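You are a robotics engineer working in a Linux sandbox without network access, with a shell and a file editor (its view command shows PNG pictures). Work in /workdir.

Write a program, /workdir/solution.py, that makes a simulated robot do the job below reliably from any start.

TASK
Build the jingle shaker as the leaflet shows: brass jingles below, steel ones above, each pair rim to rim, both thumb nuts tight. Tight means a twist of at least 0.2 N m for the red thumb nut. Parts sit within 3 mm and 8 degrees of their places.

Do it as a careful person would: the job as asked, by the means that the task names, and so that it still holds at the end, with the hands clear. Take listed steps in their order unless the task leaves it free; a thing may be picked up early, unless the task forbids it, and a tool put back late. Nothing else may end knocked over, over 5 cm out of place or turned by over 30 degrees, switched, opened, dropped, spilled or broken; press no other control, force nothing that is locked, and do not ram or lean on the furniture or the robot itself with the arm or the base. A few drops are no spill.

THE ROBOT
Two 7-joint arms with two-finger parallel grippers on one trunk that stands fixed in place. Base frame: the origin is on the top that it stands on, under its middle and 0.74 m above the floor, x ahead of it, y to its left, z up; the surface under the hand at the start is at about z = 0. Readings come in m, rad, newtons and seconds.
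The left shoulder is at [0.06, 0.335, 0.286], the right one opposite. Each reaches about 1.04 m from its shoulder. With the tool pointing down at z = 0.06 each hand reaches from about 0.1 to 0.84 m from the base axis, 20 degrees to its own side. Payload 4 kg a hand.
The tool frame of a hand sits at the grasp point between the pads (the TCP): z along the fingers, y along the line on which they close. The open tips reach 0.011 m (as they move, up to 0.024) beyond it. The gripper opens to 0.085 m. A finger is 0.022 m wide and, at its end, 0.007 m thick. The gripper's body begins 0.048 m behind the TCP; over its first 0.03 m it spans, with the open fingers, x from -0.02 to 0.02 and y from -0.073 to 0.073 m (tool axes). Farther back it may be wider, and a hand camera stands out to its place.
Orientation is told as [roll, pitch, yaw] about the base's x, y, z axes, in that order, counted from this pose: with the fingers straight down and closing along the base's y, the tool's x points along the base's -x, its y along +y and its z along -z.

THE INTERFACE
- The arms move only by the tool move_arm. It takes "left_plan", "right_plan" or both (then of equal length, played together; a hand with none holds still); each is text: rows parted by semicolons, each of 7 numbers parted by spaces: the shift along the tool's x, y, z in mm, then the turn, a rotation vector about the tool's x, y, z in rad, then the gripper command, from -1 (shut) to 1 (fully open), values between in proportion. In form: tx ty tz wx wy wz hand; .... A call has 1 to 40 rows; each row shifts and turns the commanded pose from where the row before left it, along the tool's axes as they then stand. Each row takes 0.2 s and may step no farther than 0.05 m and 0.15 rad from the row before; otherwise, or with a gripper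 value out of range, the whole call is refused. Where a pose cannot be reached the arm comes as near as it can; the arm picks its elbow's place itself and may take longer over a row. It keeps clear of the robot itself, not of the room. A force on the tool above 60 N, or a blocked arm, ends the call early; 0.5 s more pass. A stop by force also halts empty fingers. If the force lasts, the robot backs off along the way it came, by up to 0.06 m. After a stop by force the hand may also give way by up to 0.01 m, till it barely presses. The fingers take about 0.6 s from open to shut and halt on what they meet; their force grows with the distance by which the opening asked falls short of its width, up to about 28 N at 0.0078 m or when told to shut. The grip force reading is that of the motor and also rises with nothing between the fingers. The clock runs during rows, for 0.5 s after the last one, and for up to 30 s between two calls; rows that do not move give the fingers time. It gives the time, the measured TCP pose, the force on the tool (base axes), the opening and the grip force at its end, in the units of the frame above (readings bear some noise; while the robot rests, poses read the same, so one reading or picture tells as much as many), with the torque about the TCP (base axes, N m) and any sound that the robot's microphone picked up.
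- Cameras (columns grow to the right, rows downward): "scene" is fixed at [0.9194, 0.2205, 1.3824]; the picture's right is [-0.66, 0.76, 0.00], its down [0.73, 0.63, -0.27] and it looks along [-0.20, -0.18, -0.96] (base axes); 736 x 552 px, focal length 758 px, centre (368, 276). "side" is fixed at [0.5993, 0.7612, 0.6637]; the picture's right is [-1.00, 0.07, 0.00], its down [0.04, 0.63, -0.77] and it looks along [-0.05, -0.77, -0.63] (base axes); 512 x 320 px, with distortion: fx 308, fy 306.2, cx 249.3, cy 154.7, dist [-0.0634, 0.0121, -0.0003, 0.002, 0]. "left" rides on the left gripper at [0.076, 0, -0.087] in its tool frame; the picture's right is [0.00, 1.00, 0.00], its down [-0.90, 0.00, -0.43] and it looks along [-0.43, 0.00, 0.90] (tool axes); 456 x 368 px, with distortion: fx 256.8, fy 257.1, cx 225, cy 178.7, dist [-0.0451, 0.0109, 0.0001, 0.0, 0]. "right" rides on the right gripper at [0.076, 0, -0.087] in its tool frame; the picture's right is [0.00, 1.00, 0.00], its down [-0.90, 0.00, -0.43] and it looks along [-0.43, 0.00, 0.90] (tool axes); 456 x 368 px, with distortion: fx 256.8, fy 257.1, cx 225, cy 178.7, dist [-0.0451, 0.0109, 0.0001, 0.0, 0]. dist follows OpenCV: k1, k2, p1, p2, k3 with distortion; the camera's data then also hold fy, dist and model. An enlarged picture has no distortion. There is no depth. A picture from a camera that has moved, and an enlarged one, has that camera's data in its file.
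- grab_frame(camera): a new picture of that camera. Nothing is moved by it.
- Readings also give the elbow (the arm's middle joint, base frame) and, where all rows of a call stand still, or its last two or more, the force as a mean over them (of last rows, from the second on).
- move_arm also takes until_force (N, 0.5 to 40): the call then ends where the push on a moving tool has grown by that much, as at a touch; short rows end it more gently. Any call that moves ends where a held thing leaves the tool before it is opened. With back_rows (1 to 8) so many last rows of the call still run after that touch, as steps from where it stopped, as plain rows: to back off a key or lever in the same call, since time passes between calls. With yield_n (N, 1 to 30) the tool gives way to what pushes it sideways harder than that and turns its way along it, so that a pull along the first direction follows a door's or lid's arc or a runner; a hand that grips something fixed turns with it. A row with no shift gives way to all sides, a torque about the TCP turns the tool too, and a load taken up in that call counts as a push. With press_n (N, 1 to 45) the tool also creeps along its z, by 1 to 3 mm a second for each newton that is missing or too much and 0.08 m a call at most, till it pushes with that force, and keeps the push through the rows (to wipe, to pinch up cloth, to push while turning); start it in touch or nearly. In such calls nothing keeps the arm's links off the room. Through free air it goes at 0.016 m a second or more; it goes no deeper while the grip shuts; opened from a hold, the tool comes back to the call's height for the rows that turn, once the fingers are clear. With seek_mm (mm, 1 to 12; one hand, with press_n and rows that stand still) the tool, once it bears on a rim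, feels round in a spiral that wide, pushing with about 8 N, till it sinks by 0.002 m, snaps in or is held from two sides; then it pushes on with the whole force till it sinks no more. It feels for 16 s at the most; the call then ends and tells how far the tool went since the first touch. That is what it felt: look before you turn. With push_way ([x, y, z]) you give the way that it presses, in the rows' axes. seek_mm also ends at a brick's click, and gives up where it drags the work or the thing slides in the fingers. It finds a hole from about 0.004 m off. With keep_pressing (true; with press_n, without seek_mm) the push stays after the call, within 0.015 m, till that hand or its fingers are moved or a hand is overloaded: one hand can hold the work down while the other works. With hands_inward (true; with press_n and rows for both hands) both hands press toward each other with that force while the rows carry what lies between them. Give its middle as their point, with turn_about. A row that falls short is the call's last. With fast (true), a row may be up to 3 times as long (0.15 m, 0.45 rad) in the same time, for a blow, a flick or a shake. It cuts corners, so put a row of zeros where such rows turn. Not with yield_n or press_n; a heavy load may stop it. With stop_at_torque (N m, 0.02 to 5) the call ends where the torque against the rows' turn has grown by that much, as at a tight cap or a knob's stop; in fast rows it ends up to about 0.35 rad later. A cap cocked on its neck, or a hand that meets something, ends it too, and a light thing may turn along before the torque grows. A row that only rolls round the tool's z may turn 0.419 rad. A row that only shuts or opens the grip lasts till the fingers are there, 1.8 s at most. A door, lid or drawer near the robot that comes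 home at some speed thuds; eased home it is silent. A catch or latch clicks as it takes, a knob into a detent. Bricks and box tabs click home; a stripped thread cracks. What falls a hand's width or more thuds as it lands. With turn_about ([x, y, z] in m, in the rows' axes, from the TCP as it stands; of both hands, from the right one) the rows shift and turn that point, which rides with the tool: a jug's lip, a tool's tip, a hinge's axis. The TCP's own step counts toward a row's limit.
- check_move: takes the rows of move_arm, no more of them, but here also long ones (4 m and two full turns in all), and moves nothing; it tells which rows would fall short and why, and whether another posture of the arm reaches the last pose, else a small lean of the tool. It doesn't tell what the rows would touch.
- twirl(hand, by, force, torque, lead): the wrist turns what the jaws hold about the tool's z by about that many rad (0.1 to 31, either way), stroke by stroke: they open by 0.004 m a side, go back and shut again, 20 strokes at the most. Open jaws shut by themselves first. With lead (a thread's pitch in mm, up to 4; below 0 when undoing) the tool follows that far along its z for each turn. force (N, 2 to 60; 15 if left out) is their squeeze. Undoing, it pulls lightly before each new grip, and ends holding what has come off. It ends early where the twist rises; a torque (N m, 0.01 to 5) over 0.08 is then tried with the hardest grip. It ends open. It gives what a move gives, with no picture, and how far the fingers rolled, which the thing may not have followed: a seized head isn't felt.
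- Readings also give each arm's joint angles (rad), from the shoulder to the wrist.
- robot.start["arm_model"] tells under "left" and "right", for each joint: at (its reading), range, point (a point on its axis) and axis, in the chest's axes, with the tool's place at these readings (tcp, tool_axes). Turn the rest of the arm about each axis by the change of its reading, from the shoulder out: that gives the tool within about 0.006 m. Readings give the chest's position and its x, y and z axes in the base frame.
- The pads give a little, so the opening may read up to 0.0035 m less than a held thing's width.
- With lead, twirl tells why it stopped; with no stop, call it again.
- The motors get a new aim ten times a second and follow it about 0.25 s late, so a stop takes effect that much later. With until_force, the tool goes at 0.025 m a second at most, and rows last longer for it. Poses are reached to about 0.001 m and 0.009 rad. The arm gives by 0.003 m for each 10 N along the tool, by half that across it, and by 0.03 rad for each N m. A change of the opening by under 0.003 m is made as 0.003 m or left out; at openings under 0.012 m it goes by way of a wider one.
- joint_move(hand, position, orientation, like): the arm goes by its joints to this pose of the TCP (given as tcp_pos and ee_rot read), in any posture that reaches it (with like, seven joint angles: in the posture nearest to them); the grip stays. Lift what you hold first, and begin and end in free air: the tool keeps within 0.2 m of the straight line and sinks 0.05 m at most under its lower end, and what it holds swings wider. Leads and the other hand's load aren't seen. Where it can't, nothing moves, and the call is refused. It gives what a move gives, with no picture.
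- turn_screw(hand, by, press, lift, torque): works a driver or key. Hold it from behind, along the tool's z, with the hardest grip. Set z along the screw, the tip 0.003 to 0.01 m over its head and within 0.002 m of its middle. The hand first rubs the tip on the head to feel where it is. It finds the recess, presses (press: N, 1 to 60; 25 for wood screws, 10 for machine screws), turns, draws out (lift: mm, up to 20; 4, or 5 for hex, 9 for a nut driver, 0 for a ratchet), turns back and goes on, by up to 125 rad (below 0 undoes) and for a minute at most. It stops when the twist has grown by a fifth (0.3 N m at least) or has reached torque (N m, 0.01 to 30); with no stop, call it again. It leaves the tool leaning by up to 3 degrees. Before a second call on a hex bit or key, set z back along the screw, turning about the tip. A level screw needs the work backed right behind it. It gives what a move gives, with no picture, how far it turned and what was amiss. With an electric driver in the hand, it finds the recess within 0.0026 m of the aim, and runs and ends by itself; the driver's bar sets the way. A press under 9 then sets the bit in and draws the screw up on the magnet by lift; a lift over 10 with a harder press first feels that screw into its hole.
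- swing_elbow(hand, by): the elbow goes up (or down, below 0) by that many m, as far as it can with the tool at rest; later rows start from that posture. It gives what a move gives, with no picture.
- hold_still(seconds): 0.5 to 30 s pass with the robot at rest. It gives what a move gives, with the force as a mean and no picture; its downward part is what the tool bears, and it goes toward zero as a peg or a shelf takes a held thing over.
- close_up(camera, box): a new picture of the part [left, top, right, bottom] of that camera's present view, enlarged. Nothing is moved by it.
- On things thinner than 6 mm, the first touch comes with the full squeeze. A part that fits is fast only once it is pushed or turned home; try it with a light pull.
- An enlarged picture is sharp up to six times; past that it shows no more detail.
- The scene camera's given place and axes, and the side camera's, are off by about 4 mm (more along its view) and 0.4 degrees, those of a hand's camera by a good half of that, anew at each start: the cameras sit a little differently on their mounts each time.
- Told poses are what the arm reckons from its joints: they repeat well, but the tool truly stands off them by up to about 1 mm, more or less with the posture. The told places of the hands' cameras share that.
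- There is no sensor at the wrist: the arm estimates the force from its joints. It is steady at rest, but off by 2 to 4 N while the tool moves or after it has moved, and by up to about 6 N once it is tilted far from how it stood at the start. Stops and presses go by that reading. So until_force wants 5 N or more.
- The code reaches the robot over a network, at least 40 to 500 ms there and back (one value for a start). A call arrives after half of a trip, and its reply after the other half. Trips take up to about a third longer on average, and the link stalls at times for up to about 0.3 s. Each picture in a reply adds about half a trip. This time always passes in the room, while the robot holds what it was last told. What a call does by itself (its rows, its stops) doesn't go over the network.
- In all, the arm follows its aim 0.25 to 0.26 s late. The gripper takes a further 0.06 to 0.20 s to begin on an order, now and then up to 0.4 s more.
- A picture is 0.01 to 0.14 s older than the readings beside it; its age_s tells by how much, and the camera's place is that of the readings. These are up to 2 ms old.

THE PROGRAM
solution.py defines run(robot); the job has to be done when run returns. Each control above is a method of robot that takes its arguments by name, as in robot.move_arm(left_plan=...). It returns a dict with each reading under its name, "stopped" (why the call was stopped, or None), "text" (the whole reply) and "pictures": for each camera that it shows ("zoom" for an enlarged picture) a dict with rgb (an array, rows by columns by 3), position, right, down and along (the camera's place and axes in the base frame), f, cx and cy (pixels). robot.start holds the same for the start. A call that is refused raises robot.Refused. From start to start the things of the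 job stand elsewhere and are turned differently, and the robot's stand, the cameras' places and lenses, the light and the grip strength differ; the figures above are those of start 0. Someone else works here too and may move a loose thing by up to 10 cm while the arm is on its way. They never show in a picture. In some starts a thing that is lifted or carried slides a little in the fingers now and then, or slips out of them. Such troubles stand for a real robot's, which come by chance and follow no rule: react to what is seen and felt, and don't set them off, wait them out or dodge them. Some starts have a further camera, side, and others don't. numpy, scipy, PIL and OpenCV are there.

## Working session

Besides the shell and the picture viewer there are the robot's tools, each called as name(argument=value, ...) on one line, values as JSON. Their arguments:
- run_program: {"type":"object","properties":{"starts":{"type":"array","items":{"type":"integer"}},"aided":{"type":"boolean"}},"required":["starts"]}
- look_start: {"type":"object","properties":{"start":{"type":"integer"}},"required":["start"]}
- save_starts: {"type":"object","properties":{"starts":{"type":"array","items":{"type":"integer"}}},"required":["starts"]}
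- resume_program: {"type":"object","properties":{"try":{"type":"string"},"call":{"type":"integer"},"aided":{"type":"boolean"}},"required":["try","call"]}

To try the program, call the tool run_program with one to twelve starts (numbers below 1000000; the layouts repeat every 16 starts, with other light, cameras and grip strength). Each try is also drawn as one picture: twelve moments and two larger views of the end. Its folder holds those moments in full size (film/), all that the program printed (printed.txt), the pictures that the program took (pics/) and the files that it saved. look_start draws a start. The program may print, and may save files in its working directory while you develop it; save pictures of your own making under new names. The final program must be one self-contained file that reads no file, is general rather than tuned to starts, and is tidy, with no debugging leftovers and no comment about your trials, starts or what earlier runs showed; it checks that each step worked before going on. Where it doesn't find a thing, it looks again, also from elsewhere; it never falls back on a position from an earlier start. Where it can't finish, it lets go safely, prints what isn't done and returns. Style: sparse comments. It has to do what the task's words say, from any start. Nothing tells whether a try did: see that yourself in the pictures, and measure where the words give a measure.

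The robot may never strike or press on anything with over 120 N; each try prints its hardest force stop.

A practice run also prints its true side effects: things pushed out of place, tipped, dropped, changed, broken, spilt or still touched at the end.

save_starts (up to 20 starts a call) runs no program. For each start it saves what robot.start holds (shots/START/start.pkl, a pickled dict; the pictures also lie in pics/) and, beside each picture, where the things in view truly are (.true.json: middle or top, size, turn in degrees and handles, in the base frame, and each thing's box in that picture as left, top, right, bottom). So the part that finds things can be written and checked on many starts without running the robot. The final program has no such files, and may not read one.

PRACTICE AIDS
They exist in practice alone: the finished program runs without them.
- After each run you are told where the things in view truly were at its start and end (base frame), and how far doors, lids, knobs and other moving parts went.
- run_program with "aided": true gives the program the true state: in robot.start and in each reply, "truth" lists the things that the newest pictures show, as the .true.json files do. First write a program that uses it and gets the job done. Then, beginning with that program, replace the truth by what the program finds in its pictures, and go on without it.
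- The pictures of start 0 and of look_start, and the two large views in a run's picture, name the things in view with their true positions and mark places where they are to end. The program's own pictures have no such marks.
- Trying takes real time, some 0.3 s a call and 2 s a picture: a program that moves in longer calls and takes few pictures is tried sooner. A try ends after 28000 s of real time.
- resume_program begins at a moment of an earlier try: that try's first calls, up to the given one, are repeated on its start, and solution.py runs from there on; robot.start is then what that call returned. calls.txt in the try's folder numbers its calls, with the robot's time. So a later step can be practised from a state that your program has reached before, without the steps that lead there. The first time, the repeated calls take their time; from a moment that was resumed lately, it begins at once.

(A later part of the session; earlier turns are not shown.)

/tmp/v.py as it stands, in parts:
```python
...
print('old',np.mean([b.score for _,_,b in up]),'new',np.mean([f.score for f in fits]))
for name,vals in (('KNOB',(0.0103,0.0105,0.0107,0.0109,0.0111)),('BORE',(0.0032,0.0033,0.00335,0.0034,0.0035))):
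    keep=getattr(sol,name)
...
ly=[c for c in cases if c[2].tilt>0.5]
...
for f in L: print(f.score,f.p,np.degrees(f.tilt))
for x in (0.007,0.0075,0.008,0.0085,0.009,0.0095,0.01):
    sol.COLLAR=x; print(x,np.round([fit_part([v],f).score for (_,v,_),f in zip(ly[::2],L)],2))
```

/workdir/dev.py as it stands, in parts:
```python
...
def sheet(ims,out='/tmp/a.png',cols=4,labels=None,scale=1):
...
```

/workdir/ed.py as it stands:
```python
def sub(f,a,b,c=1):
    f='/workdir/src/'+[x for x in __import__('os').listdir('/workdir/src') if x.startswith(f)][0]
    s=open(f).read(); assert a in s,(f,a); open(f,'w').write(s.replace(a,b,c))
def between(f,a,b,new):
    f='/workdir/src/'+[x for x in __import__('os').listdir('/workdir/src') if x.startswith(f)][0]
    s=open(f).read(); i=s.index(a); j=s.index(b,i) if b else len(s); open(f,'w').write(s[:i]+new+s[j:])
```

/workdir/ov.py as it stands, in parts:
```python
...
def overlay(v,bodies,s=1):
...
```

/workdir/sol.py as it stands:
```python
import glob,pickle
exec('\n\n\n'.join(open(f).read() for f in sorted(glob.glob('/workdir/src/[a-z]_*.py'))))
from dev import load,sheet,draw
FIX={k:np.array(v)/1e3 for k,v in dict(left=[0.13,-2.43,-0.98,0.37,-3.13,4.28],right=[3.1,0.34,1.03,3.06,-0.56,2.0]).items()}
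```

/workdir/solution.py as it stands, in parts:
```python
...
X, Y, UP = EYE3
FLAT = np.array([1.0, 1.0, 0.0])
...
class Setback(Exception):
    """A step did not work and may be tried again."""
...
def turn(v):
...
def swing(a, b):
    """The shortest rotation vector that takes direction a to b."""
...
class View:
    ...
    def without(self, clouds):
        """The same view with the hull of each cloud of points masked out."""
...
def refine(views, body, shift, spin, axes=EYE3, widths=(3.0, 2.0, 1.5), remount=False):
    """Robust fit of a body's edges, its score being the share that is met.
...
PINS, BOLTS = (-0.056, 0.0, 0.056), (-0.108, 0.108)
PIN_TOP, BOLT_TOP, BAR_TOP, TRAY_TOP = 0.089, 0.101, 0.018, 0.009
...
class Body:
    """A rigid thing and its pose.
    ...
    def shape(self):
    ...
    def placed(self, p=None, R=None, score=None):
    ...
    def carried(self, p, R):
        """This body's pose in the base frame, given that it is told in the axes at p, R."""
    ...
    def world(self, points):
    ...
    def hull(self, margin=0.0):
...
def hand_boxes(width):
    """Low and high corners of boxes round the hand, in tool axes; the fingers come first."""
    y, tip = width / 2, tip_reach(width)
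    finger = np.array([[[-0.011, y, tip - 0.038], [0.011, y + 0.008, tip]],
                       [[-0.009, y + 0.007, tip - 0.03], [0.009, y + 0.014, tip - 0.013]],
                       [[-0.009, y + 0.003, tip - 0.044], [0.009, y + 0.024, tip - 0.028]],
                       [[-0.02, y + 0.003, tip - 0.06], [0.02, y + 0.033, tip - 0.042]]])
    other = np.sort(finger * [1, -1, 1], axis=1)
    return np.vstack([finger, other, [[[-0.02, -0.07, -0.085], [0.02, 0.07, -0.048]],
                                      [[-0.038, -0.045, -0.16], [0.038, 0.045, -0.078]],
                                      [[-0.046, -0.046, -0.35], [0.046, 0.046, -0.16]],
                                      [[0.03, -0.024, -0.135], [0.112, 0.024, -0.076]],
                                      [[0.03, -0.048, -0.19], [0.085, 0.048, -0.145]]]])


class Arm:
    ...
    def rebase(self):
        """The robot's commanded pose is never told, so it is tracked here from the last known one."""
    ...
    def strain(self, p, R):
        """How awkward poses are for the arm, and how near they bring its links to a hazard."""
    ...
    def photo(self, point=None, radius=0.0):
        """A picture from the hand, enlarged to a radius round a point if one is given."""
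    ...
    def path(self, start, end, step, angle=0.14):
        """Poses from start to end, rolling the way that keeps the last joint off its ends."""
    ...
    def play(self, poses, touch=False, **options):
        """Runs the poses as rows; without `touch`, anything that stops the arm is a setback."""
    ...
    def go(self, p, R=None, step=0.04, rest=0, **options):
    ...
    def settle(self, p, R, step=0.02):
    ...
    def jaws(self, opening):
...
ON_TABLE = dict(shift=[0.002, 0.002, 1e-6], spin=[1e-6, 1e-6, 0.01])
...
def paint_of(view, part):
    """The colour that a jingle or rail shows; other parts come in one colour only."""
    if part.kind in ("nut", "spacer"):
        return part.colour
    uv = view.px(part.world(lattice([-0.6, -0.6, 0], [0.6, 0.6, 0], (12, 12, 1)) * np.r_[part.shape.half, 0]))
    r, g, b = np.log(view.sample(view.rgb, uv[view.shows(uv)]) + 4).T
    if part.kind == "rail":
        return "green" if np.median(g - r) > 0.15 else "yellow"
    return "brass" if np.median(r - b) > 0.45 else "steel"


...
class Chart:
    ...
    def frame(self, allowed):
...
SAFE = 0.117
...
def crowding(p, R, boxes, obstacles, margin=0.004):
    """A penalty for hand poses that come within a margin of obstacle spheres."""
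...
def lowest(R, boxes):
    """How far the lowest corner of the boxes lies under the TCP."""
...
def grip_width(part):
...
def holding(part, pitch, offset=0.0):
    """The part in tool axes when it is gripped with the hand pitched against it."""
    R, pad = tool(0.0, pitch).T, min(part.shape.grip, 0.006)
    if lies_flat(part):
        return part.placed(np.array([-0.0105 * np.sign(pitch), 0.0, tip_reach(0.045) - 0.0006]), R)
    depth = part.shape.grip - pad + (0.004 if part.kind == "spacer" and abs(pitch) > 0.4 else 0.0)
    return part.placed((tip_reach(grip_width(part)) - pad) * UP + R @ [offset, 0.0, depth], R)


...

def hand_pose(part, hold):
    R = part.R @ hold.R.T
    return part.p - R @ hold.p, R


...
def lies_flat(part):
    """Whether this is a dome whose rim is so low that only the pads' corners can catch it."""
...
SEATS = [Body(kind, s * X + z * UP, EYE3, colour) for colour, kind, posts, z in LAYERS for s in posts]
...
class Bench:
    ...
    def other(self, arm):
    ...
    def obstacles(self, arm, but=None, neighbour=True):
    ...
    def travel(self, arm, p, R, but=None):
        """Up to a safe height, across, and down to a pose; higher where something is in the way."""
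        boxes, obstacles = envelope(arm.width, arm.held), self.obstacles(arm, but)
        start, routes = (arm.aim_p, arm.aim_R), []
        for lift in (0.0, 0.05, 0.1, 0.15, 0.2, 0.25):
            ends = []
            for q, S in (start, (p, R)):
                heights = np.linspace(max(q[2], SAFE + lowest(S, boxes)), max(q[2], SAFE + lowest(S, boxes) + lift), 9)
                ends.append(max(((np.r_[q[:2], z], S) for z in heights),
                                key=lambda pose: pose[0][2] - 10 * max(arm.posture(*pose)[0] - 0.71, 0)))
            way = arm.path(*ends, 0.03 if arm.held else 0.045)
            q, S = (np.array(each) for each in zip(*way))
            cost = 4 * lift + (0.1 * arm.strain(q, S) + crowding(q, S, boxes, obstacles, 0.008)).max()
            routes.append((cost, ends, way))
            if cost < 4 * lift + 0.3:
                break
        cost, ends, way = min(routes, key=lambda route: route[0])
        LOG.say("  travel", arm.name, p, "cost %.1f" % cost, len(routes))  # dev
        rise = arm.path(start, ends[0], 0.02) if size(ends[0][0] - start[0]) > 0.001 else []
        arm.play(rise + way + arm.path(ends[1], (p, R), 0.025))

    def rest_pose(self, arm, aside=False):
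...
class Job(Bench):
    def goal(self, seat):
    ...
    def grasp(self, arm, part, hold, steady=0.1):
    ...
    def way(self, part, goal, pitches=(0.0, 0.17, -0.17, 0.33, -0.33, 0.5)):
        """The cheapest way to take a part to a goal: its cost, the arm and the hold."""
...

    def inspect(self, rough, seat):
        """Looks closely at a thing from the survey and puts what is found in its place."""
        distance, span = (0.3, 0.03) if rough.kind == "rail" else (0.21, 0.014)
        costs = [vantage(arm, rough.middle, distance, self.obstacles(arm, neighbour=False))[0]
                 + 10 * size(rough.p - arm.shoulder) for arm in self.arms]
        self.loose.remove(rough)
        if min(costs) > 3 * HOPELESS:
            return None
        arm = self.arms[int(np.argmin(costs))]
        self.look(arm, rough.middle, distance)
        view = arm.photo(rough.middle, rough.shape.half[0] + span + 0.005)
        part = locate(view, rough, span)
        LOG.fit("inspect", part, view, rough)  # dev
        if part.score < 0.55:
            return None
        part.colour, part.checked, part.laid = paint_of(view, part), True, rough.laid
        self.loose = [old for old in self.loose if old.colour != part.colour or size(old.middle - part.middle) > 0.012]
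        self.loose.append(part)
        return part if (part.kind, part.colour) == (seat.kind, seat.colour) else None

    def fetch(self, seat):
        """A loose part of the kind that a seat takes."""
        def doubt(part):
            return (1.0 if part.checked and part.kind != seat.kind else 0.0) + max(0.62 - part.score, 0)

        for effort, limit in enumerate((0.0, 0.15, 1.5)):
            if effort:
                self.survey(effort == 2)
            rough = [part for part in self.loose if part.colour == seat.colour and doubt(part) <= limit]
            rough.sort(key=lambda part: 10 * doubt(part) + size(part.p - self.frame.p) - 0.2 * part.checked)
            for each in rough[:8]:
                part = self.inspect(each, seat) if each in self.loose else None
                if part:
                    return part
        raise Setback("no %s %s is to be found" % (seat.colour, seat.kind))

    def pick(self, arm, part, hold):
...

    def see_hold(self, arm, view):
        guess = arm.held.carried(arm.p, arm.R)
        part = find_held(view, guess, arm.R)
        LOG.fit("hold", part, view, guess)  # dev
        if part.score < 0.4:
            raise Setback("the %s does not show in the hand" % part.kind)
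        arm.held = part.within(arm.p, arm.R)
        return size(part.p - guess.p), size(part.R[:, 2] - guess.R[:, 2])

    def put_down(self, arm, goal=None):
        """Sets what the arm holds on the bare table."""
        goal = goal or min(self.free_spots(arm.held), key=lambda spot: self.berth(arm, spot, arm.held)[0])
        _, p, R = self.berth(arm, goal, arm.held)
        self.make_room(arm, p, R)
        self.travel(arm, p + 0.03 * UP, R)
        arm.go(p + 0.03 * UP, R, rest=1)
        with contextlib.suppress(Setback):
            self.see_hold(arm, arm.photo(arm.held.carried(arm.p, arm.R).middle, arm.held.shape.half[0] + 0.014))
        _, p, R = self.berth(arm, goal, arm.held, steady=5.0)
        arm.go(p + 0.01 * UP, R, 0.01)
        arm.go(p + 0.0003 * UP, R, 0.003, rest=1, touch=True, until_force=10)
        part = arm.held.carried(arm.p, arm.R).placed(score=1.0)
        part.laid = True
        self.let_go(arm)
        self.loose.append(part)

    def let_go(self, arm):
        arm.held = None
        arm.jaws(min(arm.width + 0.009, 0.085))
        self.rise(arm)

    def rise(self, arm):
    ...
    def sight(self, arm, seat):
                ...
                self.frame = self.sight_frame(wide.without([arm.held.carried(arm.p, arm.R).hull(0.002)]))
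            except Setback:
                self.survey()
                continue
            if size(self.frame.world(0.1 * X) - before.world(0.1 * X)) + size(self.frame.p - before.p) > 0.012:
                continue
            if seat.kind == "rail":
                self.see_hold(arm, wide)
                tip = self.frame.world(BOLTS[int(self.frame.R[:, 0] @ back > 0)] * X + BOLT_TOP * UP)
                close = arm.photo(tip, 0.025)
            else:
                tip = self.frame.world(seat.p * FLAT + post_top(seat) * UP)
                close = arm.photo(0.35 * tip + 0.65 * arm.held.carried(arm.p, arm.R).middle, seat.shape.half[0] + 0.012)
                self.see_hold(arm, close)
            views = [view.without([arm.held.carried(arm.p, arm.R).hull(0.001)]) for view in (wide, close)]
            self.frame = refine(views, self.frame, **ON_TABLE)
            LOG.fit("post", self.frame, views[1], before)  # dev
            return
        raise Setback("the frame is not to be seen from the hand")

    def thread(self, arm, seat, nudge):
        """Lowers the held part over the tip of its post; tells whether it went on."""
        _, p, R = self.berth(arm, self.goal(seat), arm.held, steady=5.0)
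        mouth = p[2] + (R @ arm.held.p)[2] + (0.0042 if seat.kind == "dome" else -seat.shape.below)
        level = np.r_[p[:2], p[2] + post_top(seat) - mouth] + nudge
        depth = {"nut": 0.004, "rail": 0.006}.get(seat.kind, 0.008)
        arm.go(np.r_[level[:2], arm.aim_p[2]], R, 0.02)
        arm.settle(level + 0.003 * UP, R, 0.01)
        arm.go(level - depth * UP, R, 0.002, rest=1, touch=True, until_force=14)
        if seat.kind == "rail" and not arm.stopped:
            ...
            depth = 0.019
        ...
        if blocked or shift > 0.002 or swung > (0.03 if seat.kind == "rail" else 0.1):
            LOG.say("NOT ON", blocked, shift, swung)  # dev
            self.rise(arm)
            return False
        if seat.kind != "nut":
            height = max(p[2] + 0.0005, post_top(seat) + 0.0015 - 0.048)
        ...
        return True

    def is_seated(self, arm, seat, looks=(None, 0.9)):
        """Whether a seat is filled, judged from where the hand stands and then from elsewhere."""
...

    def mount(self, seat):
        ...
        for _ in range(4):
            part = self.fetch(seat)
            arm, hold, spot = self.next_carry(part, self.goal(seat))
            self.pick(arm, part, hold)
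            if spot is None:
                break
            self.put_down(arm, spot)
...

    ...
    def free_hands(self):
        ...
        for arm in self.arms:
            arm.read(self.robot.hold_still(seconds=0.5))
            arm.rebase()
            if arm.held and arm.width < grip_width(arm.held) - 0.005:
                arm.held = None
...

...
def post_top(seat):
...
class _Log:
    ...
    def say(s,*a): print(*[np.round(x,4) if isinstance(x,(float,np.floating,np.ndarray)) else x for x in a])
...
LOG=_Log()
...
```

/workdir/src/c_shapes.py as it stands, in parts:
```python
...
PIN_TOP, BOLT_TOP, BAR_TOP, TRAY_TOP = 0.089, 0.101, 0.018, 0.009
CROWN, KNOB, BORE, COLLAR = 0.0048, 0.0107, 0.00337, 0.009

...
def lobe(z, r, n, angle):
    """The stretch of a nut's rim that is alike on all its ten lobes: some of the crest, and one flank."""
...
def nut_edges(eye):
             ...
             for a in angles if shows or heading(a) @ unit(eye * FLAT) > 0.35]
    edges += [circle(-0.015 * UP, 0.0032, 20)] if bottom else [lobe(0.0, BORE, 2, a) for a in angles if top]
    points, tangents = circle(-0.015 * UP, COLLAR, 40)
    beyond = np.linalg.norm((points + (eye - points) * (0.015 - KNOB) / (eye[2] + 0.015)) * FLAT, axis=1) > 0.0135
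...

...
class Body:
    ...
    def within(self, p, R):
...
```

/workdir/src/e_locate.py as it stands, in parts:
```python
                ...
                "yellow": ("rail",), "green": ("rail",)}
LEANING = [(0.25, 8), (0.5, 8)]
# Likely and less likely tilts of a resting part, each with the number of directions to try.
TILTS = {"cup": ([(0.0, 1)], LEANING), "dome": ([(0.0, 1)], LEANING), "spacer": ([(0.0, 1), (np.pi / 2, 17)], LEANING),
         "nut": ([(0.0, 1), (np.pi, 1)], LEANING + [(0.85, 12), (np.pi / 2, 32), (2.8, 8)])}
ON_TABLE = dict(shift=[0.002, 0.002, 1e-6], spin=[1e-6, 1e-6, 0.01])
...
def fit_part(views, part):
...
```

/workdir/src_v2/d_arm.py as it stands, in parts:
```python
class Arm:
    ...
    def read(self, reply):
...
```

```bash
cd /workdir && python - <<'E'
from ed import *
sub('c_','0.0048, 0.0107, 0.00337, 0.009','0.0048, 0.011, 0.00325, 0.0077')
s=open('/tmp/v.py').read()
s=s.replace("(0.0103,0.0105,0.0107,0.0109,0.0111)","(0.0109,0.011,0.0111,0.0112)").replace("(0.0032,0.0033,0.00335,0.0034,0.0035)","(0.0032,0.00325,0.0033)").replace("(0.007,0.0075,0.008,0.0085,0.009,0.0095,0.01)","(0.0074,0.0076,0.0078,0.008,0.0082,0.0079)")
s+='''
sol.COLLAR=0.008
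for tag in ('inspect','before pick','hold','seat','nut'):
    print(tag,[np.round(f.p[2]*1000,1).item() for (r,v,b),f in zip(up,fits) if b.tag==tag])
for (r,v,b),f in zip(up,fits):
    if b.tag=='hold': print(r,v.n,np.round(f.within(v.d['tcp'],v.d['R']).p*1000,1),np.round(b.within(v.d['tcp'],v.d['R']).p*1000,1))
sheet([overlay(v,[fit_part([v],f)],2) for (_,v,_),f in list(zip(ly[::2],L))[1::3]],cols=2)
'''
open('/tmp/v.py','w').write(s)
E
time python /tmp/v.py
```

```text
old 0.7595256096467543 new 0.9466545243543014
KNOB 0.0109 0.942 tilt 0.37
KNOB 0.011 0.945 tilt 0.31
KNOB 0.0111 0.946 tilt 0.29
KNOB 0.0112 0.945 tilt 0.33
BORE 0.0032 0.935 tilt 0.3
BORE 0.00325 0.945 tilt 0.31
BORE 0.0033 0.938 tilt 0.32
2.873048496246338
0.8786219933405478 [0.3557 0.2558 0.0184] 44.156670277757634
0.8757662899137238 [0.3556 0.2558 0.0183] 44.06918237165391
0.8851599310699159 [0.3556 0.256  0.0183] 44.125715821797
0.9200706305305769 [0.354  0.2673 0.0189] 44.83846368273864
0.9047047221398166 [0.3542 0.2672 0.019 ] 44.7993482676642
0.0074 [0.84 0.84 0.85 0.88 0.86]
0.0076 [0.87 0.86 0.87 0.91 0.89]
0.0078 [0.89 0.89 0.89 0.93 0.92]
0.008 [0.89 0.89 0.9  0.94 0.93]
0.0082 [0.89 0.88 0.9  0.92 0.91]
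0.0079 [0.89 0.89 0.9  0.94 0.92]
inspect [23.8, 16.9, 23.6, 24.4, 23.6, 23.4, 23.8, 23.8, 23.9, 23.7, 23.7]
before pick [24.0, 16.5, 24.0, 23.5, 23.7, 23.6, 23.6, 23.8, 23.2, 24.1, 23.8]
hold [131.8, 112.7, 132.2, 112.4, 131.3, 111.3, 137.2, 112.3, 131.7, 114.9, 131.7, 112.2, 139.6, 113.5, 136.5, 112.6, 141.6, 113.1, 140.9, 114.9, 140.8, 113.2, 131.8, 111.2]
seat [111.0, 110.7, 110.8, 111.0, 110.6, 110.6, 111.3, 111.2, 111.0]
nut [110.6, 110.6, 109.5, 104.7, 111.2, 105.1, 110.8, 110.7, 105.0, 110.8, 111.0, 111.2, 105.0, 111.1, 110.3, 108.4, 105.4]
17.0 149 [ 0.4 -0.3 13.7] [ 0.4 -0.3 13.8]
17.0 150 [ 0.9 -0.4 13.2] [ 0.9 -0.3 13.3]
17.0 155 [-0.   0.1 13.2] [-0.   0.2 13.2]
17.0 156 [ 0.4 -0.  12.7] [ 0.5  0.  12.5]
17.8 151 [-0.  -0.4 13.5] [ 0.1 -0.4 13.3]
17.8 152 [ 0.8 -0.4 13.1] [ 1.  -0.4 12.8]
17.8 157 [ 1.1 -0.  12.8] [ 0.9 -0.1 13. ]
17.8 158 [ 1.   0.2 12.9] [ 0.8  0.2 13.1]
17.11 147 [ 0.1 -0.1 13.9] [ 0.2 -0.  13.7]
17.11 148 [ 0.2  0.3 13.1] [ 0.4  0.4 12.8]
17.11 150 [ 0.1  0.1 13.5] [ 0.2  0.2 13.4]
17.11 151 [ 0.3  0.7 13. ] [ 0.4  0.8 12.8]
17.11 156 [-1.6  0.5 13.4] [-0.9  0.6 12.4]
17.11 157 [-0.3  0.5 14.5] [ 0.9  0.7 13. ]
17.2 143 [ 1.4  0.6 13.5] [ 1.   0.7 14. ]
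17.2 144 [ 0.9  0.7 13. ] [ 0.7  0.8 13.3]
17.12 142 [ 2.2 -0.4 13.9] [ 1.8 -0.4 14.3]
17.12 143 [ 2.6  0.1 13.3] [ 2.3  0.1 13.6]
17.5 144 [ 1.4  0.  13.1] [ 1.  -0.1 13.8]
17.5 145 [ 1.6  0.3 13.5] [ 1.3  0.2 13.9]
17.5 147 [ 1.7 -0.1 13.8] [ 1.3 -0.2 14.3]
17.5 148 [ 1.6  0.3 13.4] [ 1.3  0.2 13.8]
17.5 153 [-0.   0.4 13.4] [-0.1  0.5 13.5]
17.5 154 [ 0.3 -0.1 12.9] [ 0.5  0.  12.6]
real	0m27.190s
user	0m26.454s
sys	0m0.862s
```

View /tmp/a.png

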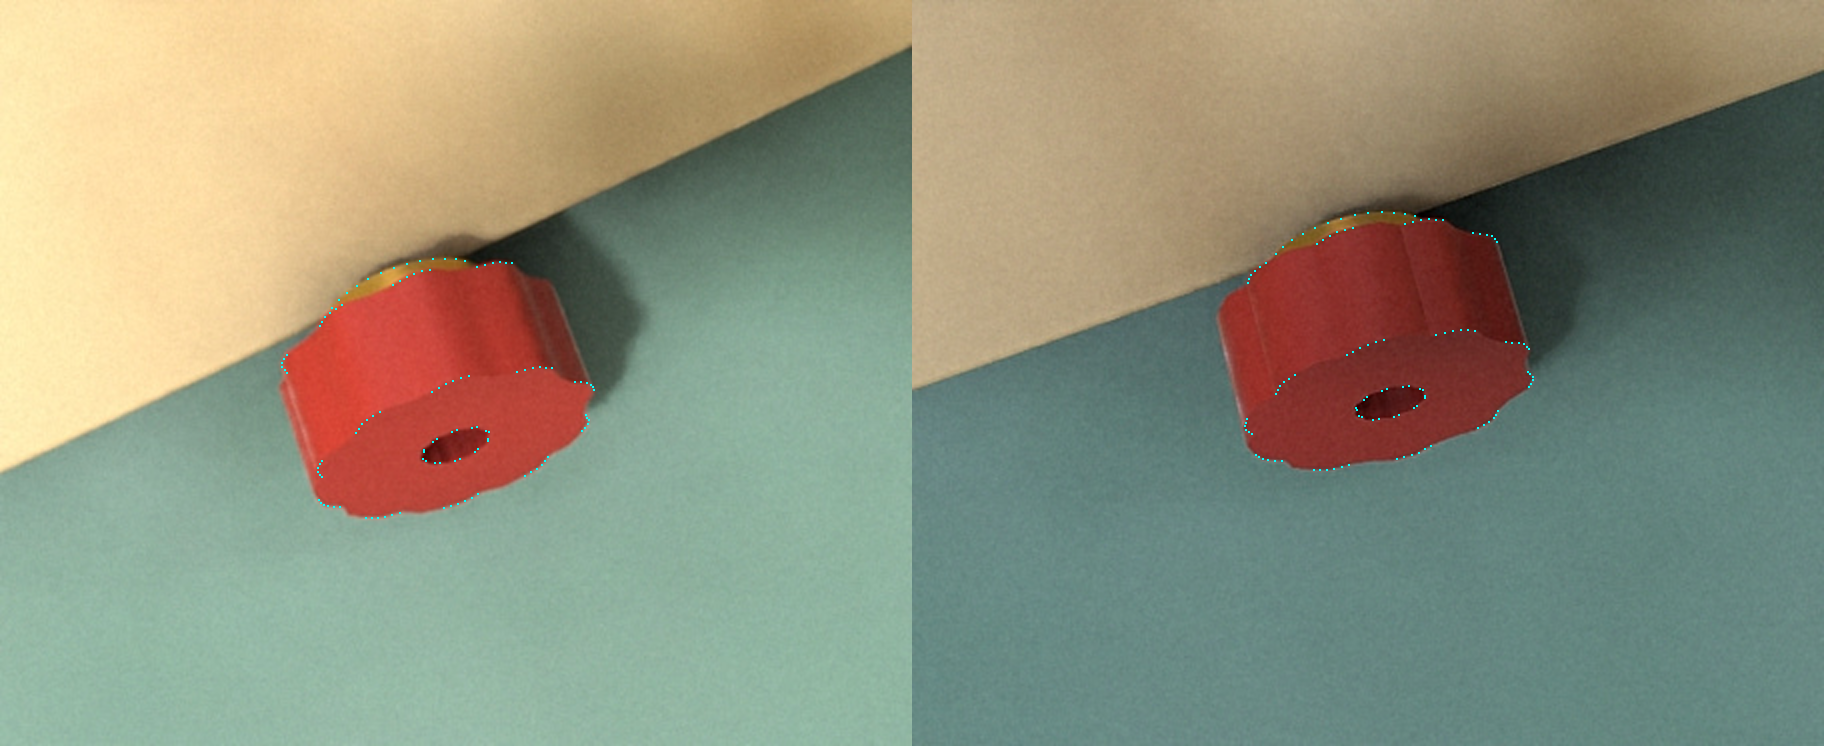

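```bash
cd /workdir && python - <<'E'
from ed import *
sub('c_','CROWN, KNOB, BORE, COLLAR = 0.0048, 0.011, 0.00325, 0.0077','CROWN, KNOB = 0.0048, 0.011')
sub('c_','lobe(0.0, BORE, 2, a)','lobe(0.0, 0.00325, 2, a)')
sub('c_','COLLAR, 40','0.008, 40')
sub('c_','[0.112, 0.024, -0.076]','[0.112, 0.024, -0.069]')
sub('e_','LEANING = [(0.25, 8), (0.5, 8)]','LEANING = [(0.25, 8), (0.5, 8), (0.8, 12), (1.15, 16)]')
sub('e_','LEANING + [(0.85, 12), (np.pi / 2, 32), (2.8, 8)]','LEANING + [(np.pi / 2, 32), (2.3, 12), (2.8, 8)]')
sub('g_','(0.004 if part.kind == "spacer" and abs(pitch) > 0.4 else 0.0)','0.004 * (abs(pitch) > (0.4 if part.kind == "spacer" else 2.0))')
sub('g_','def hand_pose(','''def other_way_up(part):
    """A cup is a dome seen from below."""
    if part.kind == "nut":
        return part
    return Body("cup" if part.kind == "dome" else "dome", part.world(-0.0006 * UP), part.R @ turn(np.pi * X), part.colour)


def hand_pose(''')
sub('h_','''        arm.play(rise + way + arm.path(ends[1], (p, R), 0.025))
''','''        low = np.r_[p[:2], max(p[2], SAFE + lowest(R, boxes))]
        arm.play(rise + way + arm.path(ends[1], (low, R), 0.025))
        if low[2] > p[2] + 0.001:
            arm.go(p, R, 0.005, until_force=25)
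''')
sub('i_','''                tip = self.frame.world(BOLTS[int(self.frame.R[:, 0] @ back > 0)] * X + BOLT_TOP * UP)
                close = arm.photo(tip, 0.025)
            else:
                tip = self.frame.world(seat.p * FLAT + post_top(seat) * UP)
                close = arm.photo(0.35 * tip + 0.65 * arm.held.carried(arm.p, arm.R).middle, seat.shape.half[0] + 0.012)
                self.see_hold(arm, close)
''','''                post = BOLTS[int(self.frame.R[:, 0] @ back > 0)]
            else:
                self.see_hold(arm)
                post = seat.p[0]
            close = arm.photo(self.frame.world(post * X + post_top(seat) * UP), 0.025)
''')
sub('i_','''    def see_hold(self, arm, view):
        guess = arm.held.carried(arm.p, arm.R)
''','''    def see_hold(self, arm, view=None):
        """Measures how a part sits in the hand; gives how far it has slid and swung."""
        guess = arm.held.carried(arm.p, arm.R)
        view = view or arm.photo(guess.middle, guess.shape.half[0] + 0.012)
''')
sub('i_','self.see_hold(arm, arm.photo(arm.held.carried(arm.p, arm.R).middle, arm.held.shape.half[0] + 0.014))','self.see_hold(arm)')
sub('i_','''        part = arm.held.carried(arm.p, arm.R)
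        shift, swung = self.see_hold(arm, arm.photo(part.middle, seat.shape.half[0] + 0.01))
''','''        shift, swung = self.see_hold(arm)
''')
sub('i_','''            LOG.say("NOT ON", blocked, shift, swung)  # dev
''','''            LOG.say("NOT ON", blocked, shift, swung)  # dev
            if seat.kind == "nut" and self.has_caught(arm, seat):
                return True
''')
sub('i_','    def is_seated(','''    def has_caught(self, arm, seat):
        """Whether the frame follows a light pull on the held nut, as it does once the thread has taken."""
        low, rail = arm.p, self.goal(SEATS[-3])
        arm.go(low + 0.008 * UP, step=0.004, rest=1, touch=True)
        view = arm.photo().without([arm.held.carried(arm.p, arm.R).hull(0.002)])
        raised = rail.placed(rail.p + 0.004 * UP, rail.R @ turn(-0.025 * np.sign(seat.p[0]) * Y))
        down, up = (refine([view], guess, **ON_TABLE).score for guess in (rail, raised))
        LOG.say("NOTE caught", view.n, down, up)  # dev
        if up > down:
            arm.go(low, step=0.002, rest=1, touch=True)
        return up > down

    def is_seated(''')
sub('i_','    def let_go(','''    def turn_over(self, part):
        """Picks a part up and passes it to the other hand, which takes it from below; gives that arm."""
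        pitches = (0.2, 0.3) if lies_flat(part) else np.pi * (part.kind == "nut") + np.array([0.0, 0.3, -0.3])
        ways = [(arm, holding(part, pitch), np.sin(pitch) ** 2) for arm in self.arms for pitch in pitches]
        giver, hold, _ = min(ways, key=lambda way: self.grasp(way[0], part, way[1])[0] + way[2])
        self.pick(giver, part, hold)
        self.rise(giver)
        self.see_hold(giver)
        taker, meetings = self.other(giver), []
        for x, angle, quarter in itertools.product((0.5, 0.56), np.arange(24) * np.pi / 12, (-0.5, 0.5)):
            shown = part.placed(np.array([x, 0.0, 0.32]), turn(angle * Y) @ turn(swing(UP, -giver.side * Y)) @ hold.R)
            shown = shown.placed(R=turn(swing(shown.R[:, 2], np.sign(shown.R[1, 2]) * Y)) @ shown.R)
            swung = turn(swing(hold.R[:, 2], giver.held.R[:, 2])) @ hold.R
            taken = other_way_up(shown.placed(R=shown.R @ turn(quarter * np.pi * UP)))
            poses = hand_pose(shown, giver.held.placed(R=swung)), hand_pose(taken, holding(taken, 0.0))
            cost = sum(arm.strain(p, R) + crowding(p[None], R[None], hand_boxes(0.06), self.obstacles(arm, neighbour=False))[0]
                       for arm, (p, R) in zip((giver, taker), poses))
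            meetings.append((cost, *poses, holding(taken, 0.0)))
        cost, (p, R), (q, S), hold = min(meetings, key=lambda meeting: meeting[0])
        LOG.say("NOTE meeting", cost, p, R[:, 0], q, S[:, 0])  # dev
        self.travel(giver, p - 0.08 * R[:, 2], R)
        taker.opening = grip_width(part) + 0.02
        self.travel(taker, q - 0.08 * S[:, 2], S)
        giver.settle(p, R)
        taker.go(q - 0.03 * S[:, 2], S)
        taker.go(q + 0.002 * S[:, 2], S, 0.005, rest=1, until_force=15)
        taker.jaws(0.0)
        if abs(taker.width - grip_width(part)) < 0.0035:
            giver.held, taker.held = None, hold.placed(hold.p - 0.002 * UP)
        free = giver if taker.held else taker
        free.jaws(grip_width(part) + 0.02)
        for arm in (free, self.other(free)):
            arm.go(arm.aim_p - 0.08 * arm.aim_R[:, 2], step=0.02)
        if free is taker:
            raise Setback("the other hand missed the %s" % part.kind)
        return taker

    def let_go(''')
sub('i_','''            part = self.fetch(seat)
''','''            part = self.fetch(seat)
            if part.kind != seat.kind or part.tilt > 2.1:
                arm = self.turn_over(part)
                break
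''')
sub('i_','''    def inspect(self, rough, seat):''','''    def inspect(self, rough):''')
sub('i_','''        return part if (part.kind, part.colour) == (seat.kind, seat.colour) else None
''','''        return part
''')
sub('i_','''                part = self.inspect(each, seat) if each in self.loose else None
                if part:
                    return part
        raise Setback(''','''                part = self.inspect(each) if each in self.loose else None
                if part and (part.kind, part.colour) == (seat.kind, seat.colour):
                    return part
        upside_down = [part for part in self.loose if part.colour == seat.colour and part.checked]
        if upside_down:
            return max(upside_down, key=lambda part: part.p[2] - 0.05 * part.tilt)
        raise Setback(''')
sub('i_','"""A loose part of the kind that a seat takes."""','"""A loose part for a seat: a jingle that lies the wrong way up only if there is no other."""')
sub('i_','''            arm.read(self.robot.hold_still(seconds=0.5))
            arm.rebase()
''','''            arm.read(self.robot.hold_still(seconds=0.5))
''')
E
grep -rh "swing_elbow" runs/*/calls.txt | head -3; grep -l swing_elbow runs/*/solution.py; sed -n 725,802p runs/017_start0/printed.txt | cut -c1-200
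```

```text
    r 831.5 [0.5237 0.0015 0.1976] e [ 0.2  0.1 -0.1] [ 4 -1 -2] F [ 0.4  0.5 -0.1] Tz -0.27 w 0.056 0.1 q [ 0.2  0.9 -0.9  1.2  0.6  1.4 -0.2] ed 134 gap 108  
  FIT sight_frame #158 frame None score 0.89 [497.2 -24.7  -0. ] d [-0.2  0.1 -0. ] tilt 0.0 yaw -33.89
stances [(0.1, 'right', 'nut'), (0.1, 'right', 'nut'), (0.2, 'right', 'nut')]
  travel right [ 0.47 -0.42  0.39] cost 0.0 1
    r 835.1 [ 0.4706 -0.4209  0.3903] e [ 0.6 -0.9  0.3] [ 3 -1  0] F [ 1.7  0.  -1. ] Tz -0.19 w 0.056 0.0 q [-0.7  0.3 -0.8  1.3  0.2  1.6 -0.2] ed 73 gap 142  
  travel left [0.4076 0.0356 0.1554] cost 0.0 1
    l 838.1 [0.4083 0.0351 0.1557] e [ 0.7 -0.5  0.3] [ 2  1 -2] F [-1.   1.2  1.5] Tz -0.11 w 0.0395 0.1 q [ 0.8  0.5  0.1  1.7 -0.1  0.9 -1.1] ed 13 gap 78  
    l 839.2 [0.4083 0.0355 0.1557] e [ 0.7 -0.1  0.3] [ 0  0 -2] F [-0.8  1.3  1.4] Tz -0.11 w 0.0395 0.2 q [ 0.8  0.5  0.1  1.7 -0.1  0.9 -1.1] ed 14 gap 78  
  FIT nut #159 nut red score 0.77 [407.4  34.5 110.6] d [-0.  -1.  -1.2] tilt 1.0 
    l 840.7 [0.4071 0.0345 0.1425] e [-0.3 -0.   0.3] [ 2  1 -2] F [-0.9  0.1  1.6] Tz -0.04 w 0.0395 0.1 q [ 0.8  0.5  0.1  1.7 -0.1  0.9 -1.1] ed 13 gap 77  
    l 842.5 [0.4073 0.0346 0.1249] e [-0.1  0.1  0.7] [ 0  0 -2] F [-0.2  0.6  0.5] Tz -0.02 w 0.0395 0.0 q [ 0.8  0.6  0.1  1.7 -0.1  0.8 -1.1] ed 14 gap 77  
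    l 844.0 [0.4074 0.0345 0.1251] e [-0.  -0.   0.9] [ 0  0 -2] F [-0.2  0.6  0.6] Tz -0.02 w 0.0263 27.7 q [ 0.8  0.6  0.1  1.7 -0.1  0.8 -1.1] ed 14 gap 77  
  travel right [ 0.5869 -0.0849  0.1554] cost 0.0 1
    r 847.0 [ 0.5869 -0.0845  0.1549] e [ 0.   0.4 -0.5] [ 3  4 -1] F [ 1.8  0.6 -0.2] Tz -0.01 w 0.0389 0.0 q [ 0.1  0.9 -0.8  1.2  0.6  1.3 -0.4] ed 125 gap 114  
    r 848.1 [ 0.5869 -0.0844  0.155 ] e [ 0.   0.5 -0.4] [ 4  2 -1] F [ 1.7  0.7 -0.1] Tz -0.02 w 0.0389 0.1 q [ 0.1  0.9 -0.8  1.2  0.6  1.3 -0.4] ed 125 gap 114  
  FIT nut #160 nut red score 0.75 [586.8 -84.9 110.4] d [ 0.1  0.1 -1.4] tilt 1.0 
    r 849.5 [ 0.5871 -0.0846  0.1419] e [ 0.3  0.3 -0.1] [ 4  4 -1] F [2.  0.8 0.6] Tz 0.03 w 0.0389 0.0 q [ 0.1  0.9 -0.8  1.2  0.6  1.3 -0.4] ed 126 gap 113  
    r 851.4 [ 0.5875 -0.085   0.1238] e [ 0.7 -0.1 -0.2] [ 3  4 -1] F [-0.1  1.3  0.5] Tz 0.04 w 0.0389 0.0 q [ 0.1  0.9 -0.8  1.2  0.6  1.2 -0.4] ed 127 gap 112  
    r 852.7 [ 0.5878 -0.085   0.1238] e [ 1.  -0.1 -0.2] [ 0 -3  3] F [1.7 1.1 0.2] Tz -0.12 w 0.0361 0.0 q [-0.   1.  -1.   1.2  0.9  1.3 -0.1] ed 178 gap 113  
    r 854.5 [ 0.5877 -0.0851  0.1236] e [ 0.9 -0.2 -0.4] [ 2  0 -5] F [1.  0.6 0.4] Tz -0.07 w 0.0263 27.8 q [ 0.2  0.9 -0.5  1.2  0.4  1.1 -0.6] ed 78 gap 109  
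    r 856.6 [ 0.5874 -0.0848  0.1238] e [ 0.6  0.1 -0.1] [ 2 -3 -1] F [-0.3  1.  -0.7] Tz -0.12 w 0.0364 0.0 q [-0.1  1.1 -1.3  1.2  1.1  1.4  0.2] ed 220 gap 112  
    r 859.6 [ 0.5877 -0.0853  0.1235] e [ 0.9 -0.4 -0.4] [ 3 -1 -1] F [ 2.2  0.5 -0.1] Tz 0.02 w 0.0263 27.9 q [ 0.4  0.8 -0.1  1.2  0.1  1.1 -0.9] ed 25 gap 104  
    r 862.6 [ 0.5872 -0.0854  0.1238] e [ 0.4 -0.5  0.2] [ 2 -3  6] F [1.4 1.4 0.2] Tz -0.07 w 0.0356 0.0 q [ 0.   1.  -0.9  1.2  0.8  1.3  0.7] ed 152 gap 113  
    r 865.2 [ 0.5868 -0.084   0.1235] e [-0.   0.9 -0.1] [ 5 -2  3] F [ 1.  -1.  -0.8] Tz -0.2 w 0.0269 27.7 q [ 0.8  0.9  0.9  1.3 -0.7  1.2 -0.7] ed 136 gap 76  
    r 868.1 [ 0.5869 -0.0851  0.1229] e [ 0.1 -0.2 -0.4] [-2 -3  4] F [ 2.1  0.5 -1.5] Tz -0.2 w 0.0364 0.0 q [ 0.   1.  -0.9  1.2  0.7  1.2  0.8] ed 148 gap 112  
    r 869.8 [ 0.5871 -0.0847  0.1228] e [ 0.3  0.2 -0.5] [   6   -2 1846] F [2.9 1.2 0.9] Tz -0.32 w 0.0269 28.0 q [ 0.2  0.9 -0.5  1.2  0.4  1.1  0.4] ed 79 gap 109 stopped in row 4 (right hand): the
    r 871.7 [ 0.5871 -0.0847  0.119 ] e [0.3 0.2 0.4] [ 0  0 -1] F [2.  1.3 0.1] Tz -0.13 w 0.0364 0.0 q [ 0.3  0.8 -0.2  1.2  0.2  1.1  0.2] ed 40 gap 105  
    r 874.7 [ 0.5869 -0.0845  0.1188] e [0.1 0.4 0.2] [2 0 3] F [0.4 0.  0.3] Tz -0.02 w 0.0269 28.1 q [ 0.4  0.8 -0.1  1.3  0.   1.1 -0.4] ed 13 gap 102  
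    r 876.2 [ 0.587  -0.0848  0.1185] e [ 0.2  0.1 -0.1] [2 0 3] F [ 0.4 -0.5  0.5] Tz 0.0 w 0.0356 0.1 q [ 0.4  0.8 -0.1  1.3  0.   1.1 -0.4] ed 13 gap 102  
    r 877.8 [ 0.5867 -0.0851  0.1184] e [-0.1 -0.2 -0.2] [ 1 -2  2] F [ 1.   0.4 -1.7] Tz -0.18 w 0.0356 0.1 q [ 0.2  0.9 -0.4  1.2  0.4  1.1 -0.1] ed 76 gap 108  
    r 879.7 [ 0.5866 -0.0847  0.1187] e [-0.2  0.2  0.1] [0 0 5] F [0.3 1.7 0.3] Tz -0.12 w 0.0269 28.3 q [ 0.2  0.8 -0.4  1.2  0.3  1.1 -0.3] ed 63 gap 107  
    r 881.1 [ 0.5868 -0.085   0.1187] e [-0.  -0.1  0.1] [2 1 5] F [1.  0.5 0. ] Tz -0.15 w 0.0364 0.1 q [ 0.2  0.8 -0.4  1.2  0.3  1.1 -0.3] ed 62 gap 107  
NOTE twists [-0.02  0.03]
  travel right [ 0.5869 -0.0849  0.154 ] cost 0.0 1
    r 882.8 [ 0.5873 -0.0856  0.1546] e [ 0.4 -0.7  0.6] [ 3 -2 -2] F [ 1.5  0.5 -1.1] Tz -0.23 w 0.0392 0.0 q [ 0.2  0.8 -0.4  1.2  0.3  1.2 -0.2] ed 65 gap 111  
    r 883.8 [ 0.5866 -0.0848  0.1543] e [-0.3  0.1  0.3] [ 3 -1  7] F [ 1.1  1.2 -0.5] Tz -0.21 w 0.0392 0.0 q [ 0.2  0.8 -0.4  1.2  0.3  1.2 -0.2] ed 66 gap 111  
  FIT nut #161 nut red score 0.75 [587.5 -84.4 109.6] d [ 0.8  0.6 -0.8] tilt 1.2 
    r 885.3 [ 0.5872 -0.0844  0.1404] e [-0.3 -0.  -0.8] [ 3 -1  7] F [3.3 1.6 1.5] Tz -0.01 w 0.0392 0.1 q [ 0.2  0.8 -0.4  1.2  0.3  1.2 -0.2] ed 66 gap 110  
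    r 887.3 [ 0.5877 -0.0842  0.1236] e [0.2 0.2 0.4] [ 4 -3  5] F [ 1.7 -0.5  0.9] Tz -0.07 w 0.0392 0.1 q [ 0.2  0.8 -0.4  1.2  0.3  1.1 -0.2] ed 66 gap 108  
    r 888.6 [ 0.5876 -0.0843  0.1232] e [ 0.1  0.1 -0. ] [-3  0  3] F [ 2.8  0.1 -0.2] Tz -0.07 w 0.0364 0.0 q [ 0.1  0.9 -0.7  1.2  0.6  1.2  0. ] ed 117 gap 111  
    r 890.5 [ 0.5875 -0.0844  0.1229] e [-0.  -0.  -0.3] [2 0 0] F [ 2.2  1.2 -0.1] Tz -0.06 w 0.0269 28.1 q [ 0.4  0.8 -0.1  1.2  0.1  1.1 -0.4] ed 22 gap 104  
    r 892.6 [ 0.5879 -0.0845  0.1232] e [ 0.4 -0.1  0.1] [0 0 1] F [1.5 0.9 0.5] Tz -0.16 w 0.0364 0.1 q [ 0.   1.  -0.9  1.2  0.8  1.3  0.3] ed 160 gap 112  
    r 894.7 [ 0.5877 -0.0843  0.1232] e [0.2 0.1 0.1] [ 3 -1  3] F [ 0.7  1.2 -0.7] Tz -0.27 w 0.0269 27.6 q [ 0.5  0.8  0.2  1.3 -0.2  1.1 -0.7] ed 30 gap 97  
    r 897.4 [ 0.5875 -0.0848  0.1233] e [-0.  -0.4  0.5] [2 0 1] F [ 1.   1.4 -1.9] Tz -0.03 w 0.0356 0.2 q [-0.   1.1 -1.2  1.2  1.   1.4  0.6] ed 206 gap 113  
    r 900.5 [ 0.5874 -0.0838  0.123 ] e [-0.1  0.6  0.2] [ 5  2 -1] F [ 1.6 -0.6  0.5] Tz -0.11 w 0.0269 28.1 q [ 0.7  0.8  0.6  1.3 -0.5  1.2 -0.9] ed 85 gap 88  
    r 903.5 [ 0.5874 -0.0846  0.1229] e [-0.1 -0.2  0.4] [4 0 4] F [1.3 0.8 0.9] Tz -0.12 w 0.0364 0.0 q [-0.   1.1 -1.1  1.2  1.   1.4  0.6] ed 198 gap 113  
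    r 906.9 [ 0.5873 -0.0839  0.1222] e [-0.2  0.5 -0.3] [ 0  0 -2] F [ 1.9 -0.4  0.5] Tz -0.13 w 0.0269 27.6 q [ 0.7  0.9  0.6  1.3 -0.5  1.2 -0.9] ed 91 gap 87  
    r 909.8 [ 0.5869 -0.0847  0.1223] e [-0.6 -0.3  0.2] [0 2 3] F [1.6 2.  1.3] Tz -0.09 w 0.0367 0.1 q [-0.   1.1 -1.1  1.2  0.9  1.4  0.6] ed 191 gap 113  
    r 912.7 [ 0.5871 -0.084   0.1216] e [-0.4  0.4 -0.5] [3 2 1] F [ 3.  -0.7 -0.5] Tz -0.06 w 0.0269 27.8 q [ 0.8  0.9  0.6  1.3 -0.5  1.2 -0.8] ed 98 gap 85  
    r 915.6 [ 0.5875 -0.085   0.122 ] e [-0.  -0.6  0.3] [0 0 1] F [3.9 0.4 1.1] Tz -0.11 w 0.0367 0.0 q [-0.   1.1 -1.1  1.2  0.9  1.3  0.7] ed 185 gap 113  
    r 918.7 [ 0.587  -0.0837  0.1218] e [-0.5  0.7  0.1] [ 0  0 -1] F [-0.6  0.4  0.9] Tz -0.23 w 0.0269 28.0 q [ 0.8  0.9  0.7  1.3 -0.5  1.2 -0.8] ed 103 gap 84  
    r 921.6 [ 0.5877 -0.085   0.1213] e [ 0.2 -0.6 -0. ] [0 2 1] F [1.8 0.7 0.3] Tz 0.02 w 0.0364 0.0 q [-0.   1.  -1.   1.2  0.9  1.3  0.7] ed 178 gap 113  
    r 924.5 [ 0.5868 -0.0838  0.1213] e [-0.7  0.6 -0. ] [ 4 -1 -2] F [ 3.3  1.1 -0.2] Tz -0.06 w 0.0269 27.5 q [ 0.8  0.9  0.7  1.3 -0.6  1.2 -0.8] ed 112 gap 82  
    r 927.3 [ 0.5871 -0.085   0.1215] e [-0.4 -0.6  0.6] [1 2 3] F [ 1.3 -0.4  0.2] Tz -0.03 w 0.0364 0.1 q [-0.   1.  -1.   1.2  0.9  1.3  0.7] ed 175 gap 113  
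    r 930.2 [ 0.5871 -0.0839  0.1212] e [-0.4  0.5  0.3] [ 1 -1 -4] F [ 2.4  0.6 -0.1] Tz 0.05 w 0.0269 27.7 q [ 0.8  0.9  0.7  1.3 -0.6  1.2 -0.8] ed 116 gap 81  
    r 933.1 [ 0.5873 -0.0843  0.121 ] e [-0.2  0.1  0.4] [0 0 4] F [1.4 0.8 1.1] Tz -0.13 w 0.0364 0.1 q [ 0.   1.  -1.   1.2  0.8  1.3  0.7] ed 166 gap 112  
    r 936.0 [ 0.5871 -0.0844  0.1207] e [-0.4 -0.   0.1] [ 0  0 -1] F [ 2.5 -0.4  0.1] Tz -0.11 w 0.0263 27.4 q [ 0.8  0.9  0.8  1.3 -0.6  1.2 -0.8] ed 123 gap 79  
    r 938.9 [ 0.588  -0.0849  0.1199] e [ 0.5 -0.5 -0.3] [ 0  2 -1] F [0.4 1.  0.2] Tz -0.03 w 0.0364 0.1 q [ 0.   1.  -0.9  1.2  0.8  1.3  0.7] ed 160 gap 112  
    r 942.0 [ 0.5871 -0.0837  0.1197] e [-0.4  0.7 -0.5] [ 4  2 -1] F [ 3.1 -1.4 -0.1] Tz -0.15 w 0.0263 27.7 q [ 0.8  0.9  0.8  1.3 -0.7  1.2 -0.7] ed 129 gap 77  
    r 945.0 [ 0.5873 -0.0848  0.1199] e [-0.2 -0.4  0.1] [2 0 3] F [-0.3  1.1 -1.1] Tz -0.13 w 0.0356 0.1 q [ 0.   1.  -0.9  1.2  0.8  1.3  0.7] ed 157 gap 112  
    r 948.8 [ 0.5875 -0.0843  0.1195] e [-0.   0.1 -0.3] [ 3  0 -1] F [0.7 0.3 0. ] Tz -0.12 w 0.0269 28.0 q [ 0.8  0.9  0.9  1.3 -0.7  1.2 -0.7] ed 135 gap 75  
    r 951.7 [ 0.5874 -0.0848  0.1196] e [-0.1 -0.4  0.2] [-2  0  1] F [ 2.  -0.1 -0.7] Tz -0.14 w 0.0356 0.0 q [ 0.   1.  -0.9  1.2  0.7  1.2  0.8] ed 148 gap 112  
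    r 954.9 [ 0.5871 -0.0848  0.1193] e [-0.4 -0.4 -0.1] [3 0 1] F [ 2.2 -1.8  0. ] Tz -0.18 w 0.0269 27.7 q [ 0.9  0.9  0.9  1.3 -0.7  1.3 -0.7] ed 141 gap 74  
    r 957.8 [ 0.5876 -0.0846  0.1193] e [ 0.1 -0.2  0.3] [-2 -2 -1] F [ 0.6 -0.6 -0.1] Tz -0.13 w 0.0356 0.1 q [ 0.1  1.  -0.8  1.2  0.7  1.2  0.8] ed 144 gap 112  
    r 961.3 [ 0.5873 -0.0843  0.1185] e [-0.2  0.1 -0.5] [ 0 -3  1] F [ 2.7 -1.1  0.2] Tz -0.06 w 0.0269 27.2 q [ 0.9  0.9  0.9  1.3 -0.7  1.3 -0.7] ed 148 gap 71  
    r 964.2 [ 0.5868 -0.0843  0.1185] e [-0.7  0.1 -0.1] [-2  0 -1] F [ 0.8 -1.  -0.4] Tz -0.12 w 0.0361 0.0 q [ 0.1  1.  -0.8  1.2  0.7  1.2  0.8] ed 139 gap 112  
    r 968.2 [ 0.5874 -0.0845  0.1182] e [-0.1 -0.1 -0.4] [ 3 -3  7] F [ 1.3  0.5 -1.5] Tz -0.11 w 0.0269 28.2 q [ 0.9  1.   0.9  1.3 -0.8  1.3 -0.7] ed 152 gap 70  
    r 971.8 [ 0.5868 -0.0839  0.1186] e [-0.7  0.5 -0. ] [-2  0 -3] F [ 1.  -0.1  0.1] Tz -0.08 w 0.0361 0.1 q [ 0.1  1.  -0.8  1.2  0.7  1.2  0.8] ed 138 gap 112  
    r 973.4 [ 0.587  -0.0842  0.1184] e [-0.5  0.2 -0.2] [   2    1 2224] F [ 1.  -1.6  1.1] Tz -0.17 w 0.0269 27.7 q [ 0.1  0.9 -0.7  1.2  0.6  1.2  0.7] ed 115 gap 110 stopped in row 3 (right hand):
    r 975.1 [ 0.5876 -0.0843  0.1189] e [0.1 0.1 0.3] [ 2 -4  4] F [ 1.  -1.1  1.7] Tz 0.0 w 0.0361 0.1 q [ 0.3  0.8 -0.2  1.2  0.2  1.1  0.3] ed 35 gap 105  
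    r 979.0 [ 0.5877 -0.0844  0.1189] e [ 0.2 -0.   0.3] [ 0 -2  9] F [ 0.5  0.4 -0.6] Tz 0.17 w 0.0269 28.2 q [ 0.4  0.8 -0.   1.3  0.   1.1 -0.3] ed 8 gap 102  
    r 980.6 [ 0.5877 -0.0844  0.1189] e [ 0.2 -0.   0.3] [ 0 -2  1] F [-0.2  0.6 -0.4] Tz -0.07 w 0.0356 0.1 q [ 0.4  0.8 -0.   1.3  0.   1.1 -0.3] ed 8 gap 102  
    r 982.1 [ 0.5877 -0.0848  0.1184] e [ 0.2 -0.4 -0.2] [-1 -3  0] F [ 2.2  1.4 -0.3] Tz -0.08 w 0.0356 0.0 q [ 0.2  0.9 -0.4  1.2  0.3  1.1 -0.1] ed 69 gap 108  
    r 984.5 [ 0.5874 -0.0846  0.1184] e [-0.1 -0.2 -0.2] [ 2  1 12] F [ 2.5 -1.9  1. ] Tz 0.16 w 0.0269 27.8 q [ 0.3  0.8 -0.3  1.2  0.3  1.1 -0.3] ed 58 gap 107  
    r 986.2 [ 0.5874 -0.0846  0.1184] e [-0.1 -0.2 -0.2] [2 1 2] F [ 2.1 -1.5  0.9] Tz -0.09 w 0.0361 0.0 q [ 0.3  0.8 -0.3  1.2  0.3  1.1 -0.3] ed 57 gap 107  
NOTE twists [0.24 0.25]
    r 987.7 [ 0.5879 -0.0846  0.154 ] e [ 0.4 -0.2  0.4] [ 3 -1  2] F [ 0.6  0.5 -1.1] Tz -0.18 w 0.0361 0.0 q [ 0.3  0.8 -0.3  1.2  0.3  1.2 -0.3] ed 55 gap 110  
  FIT nut #162 nut red score 0.79 [586.6 -84.5 104.7] d [-0.1  0.3 -5. ] tilt 0.8 
```

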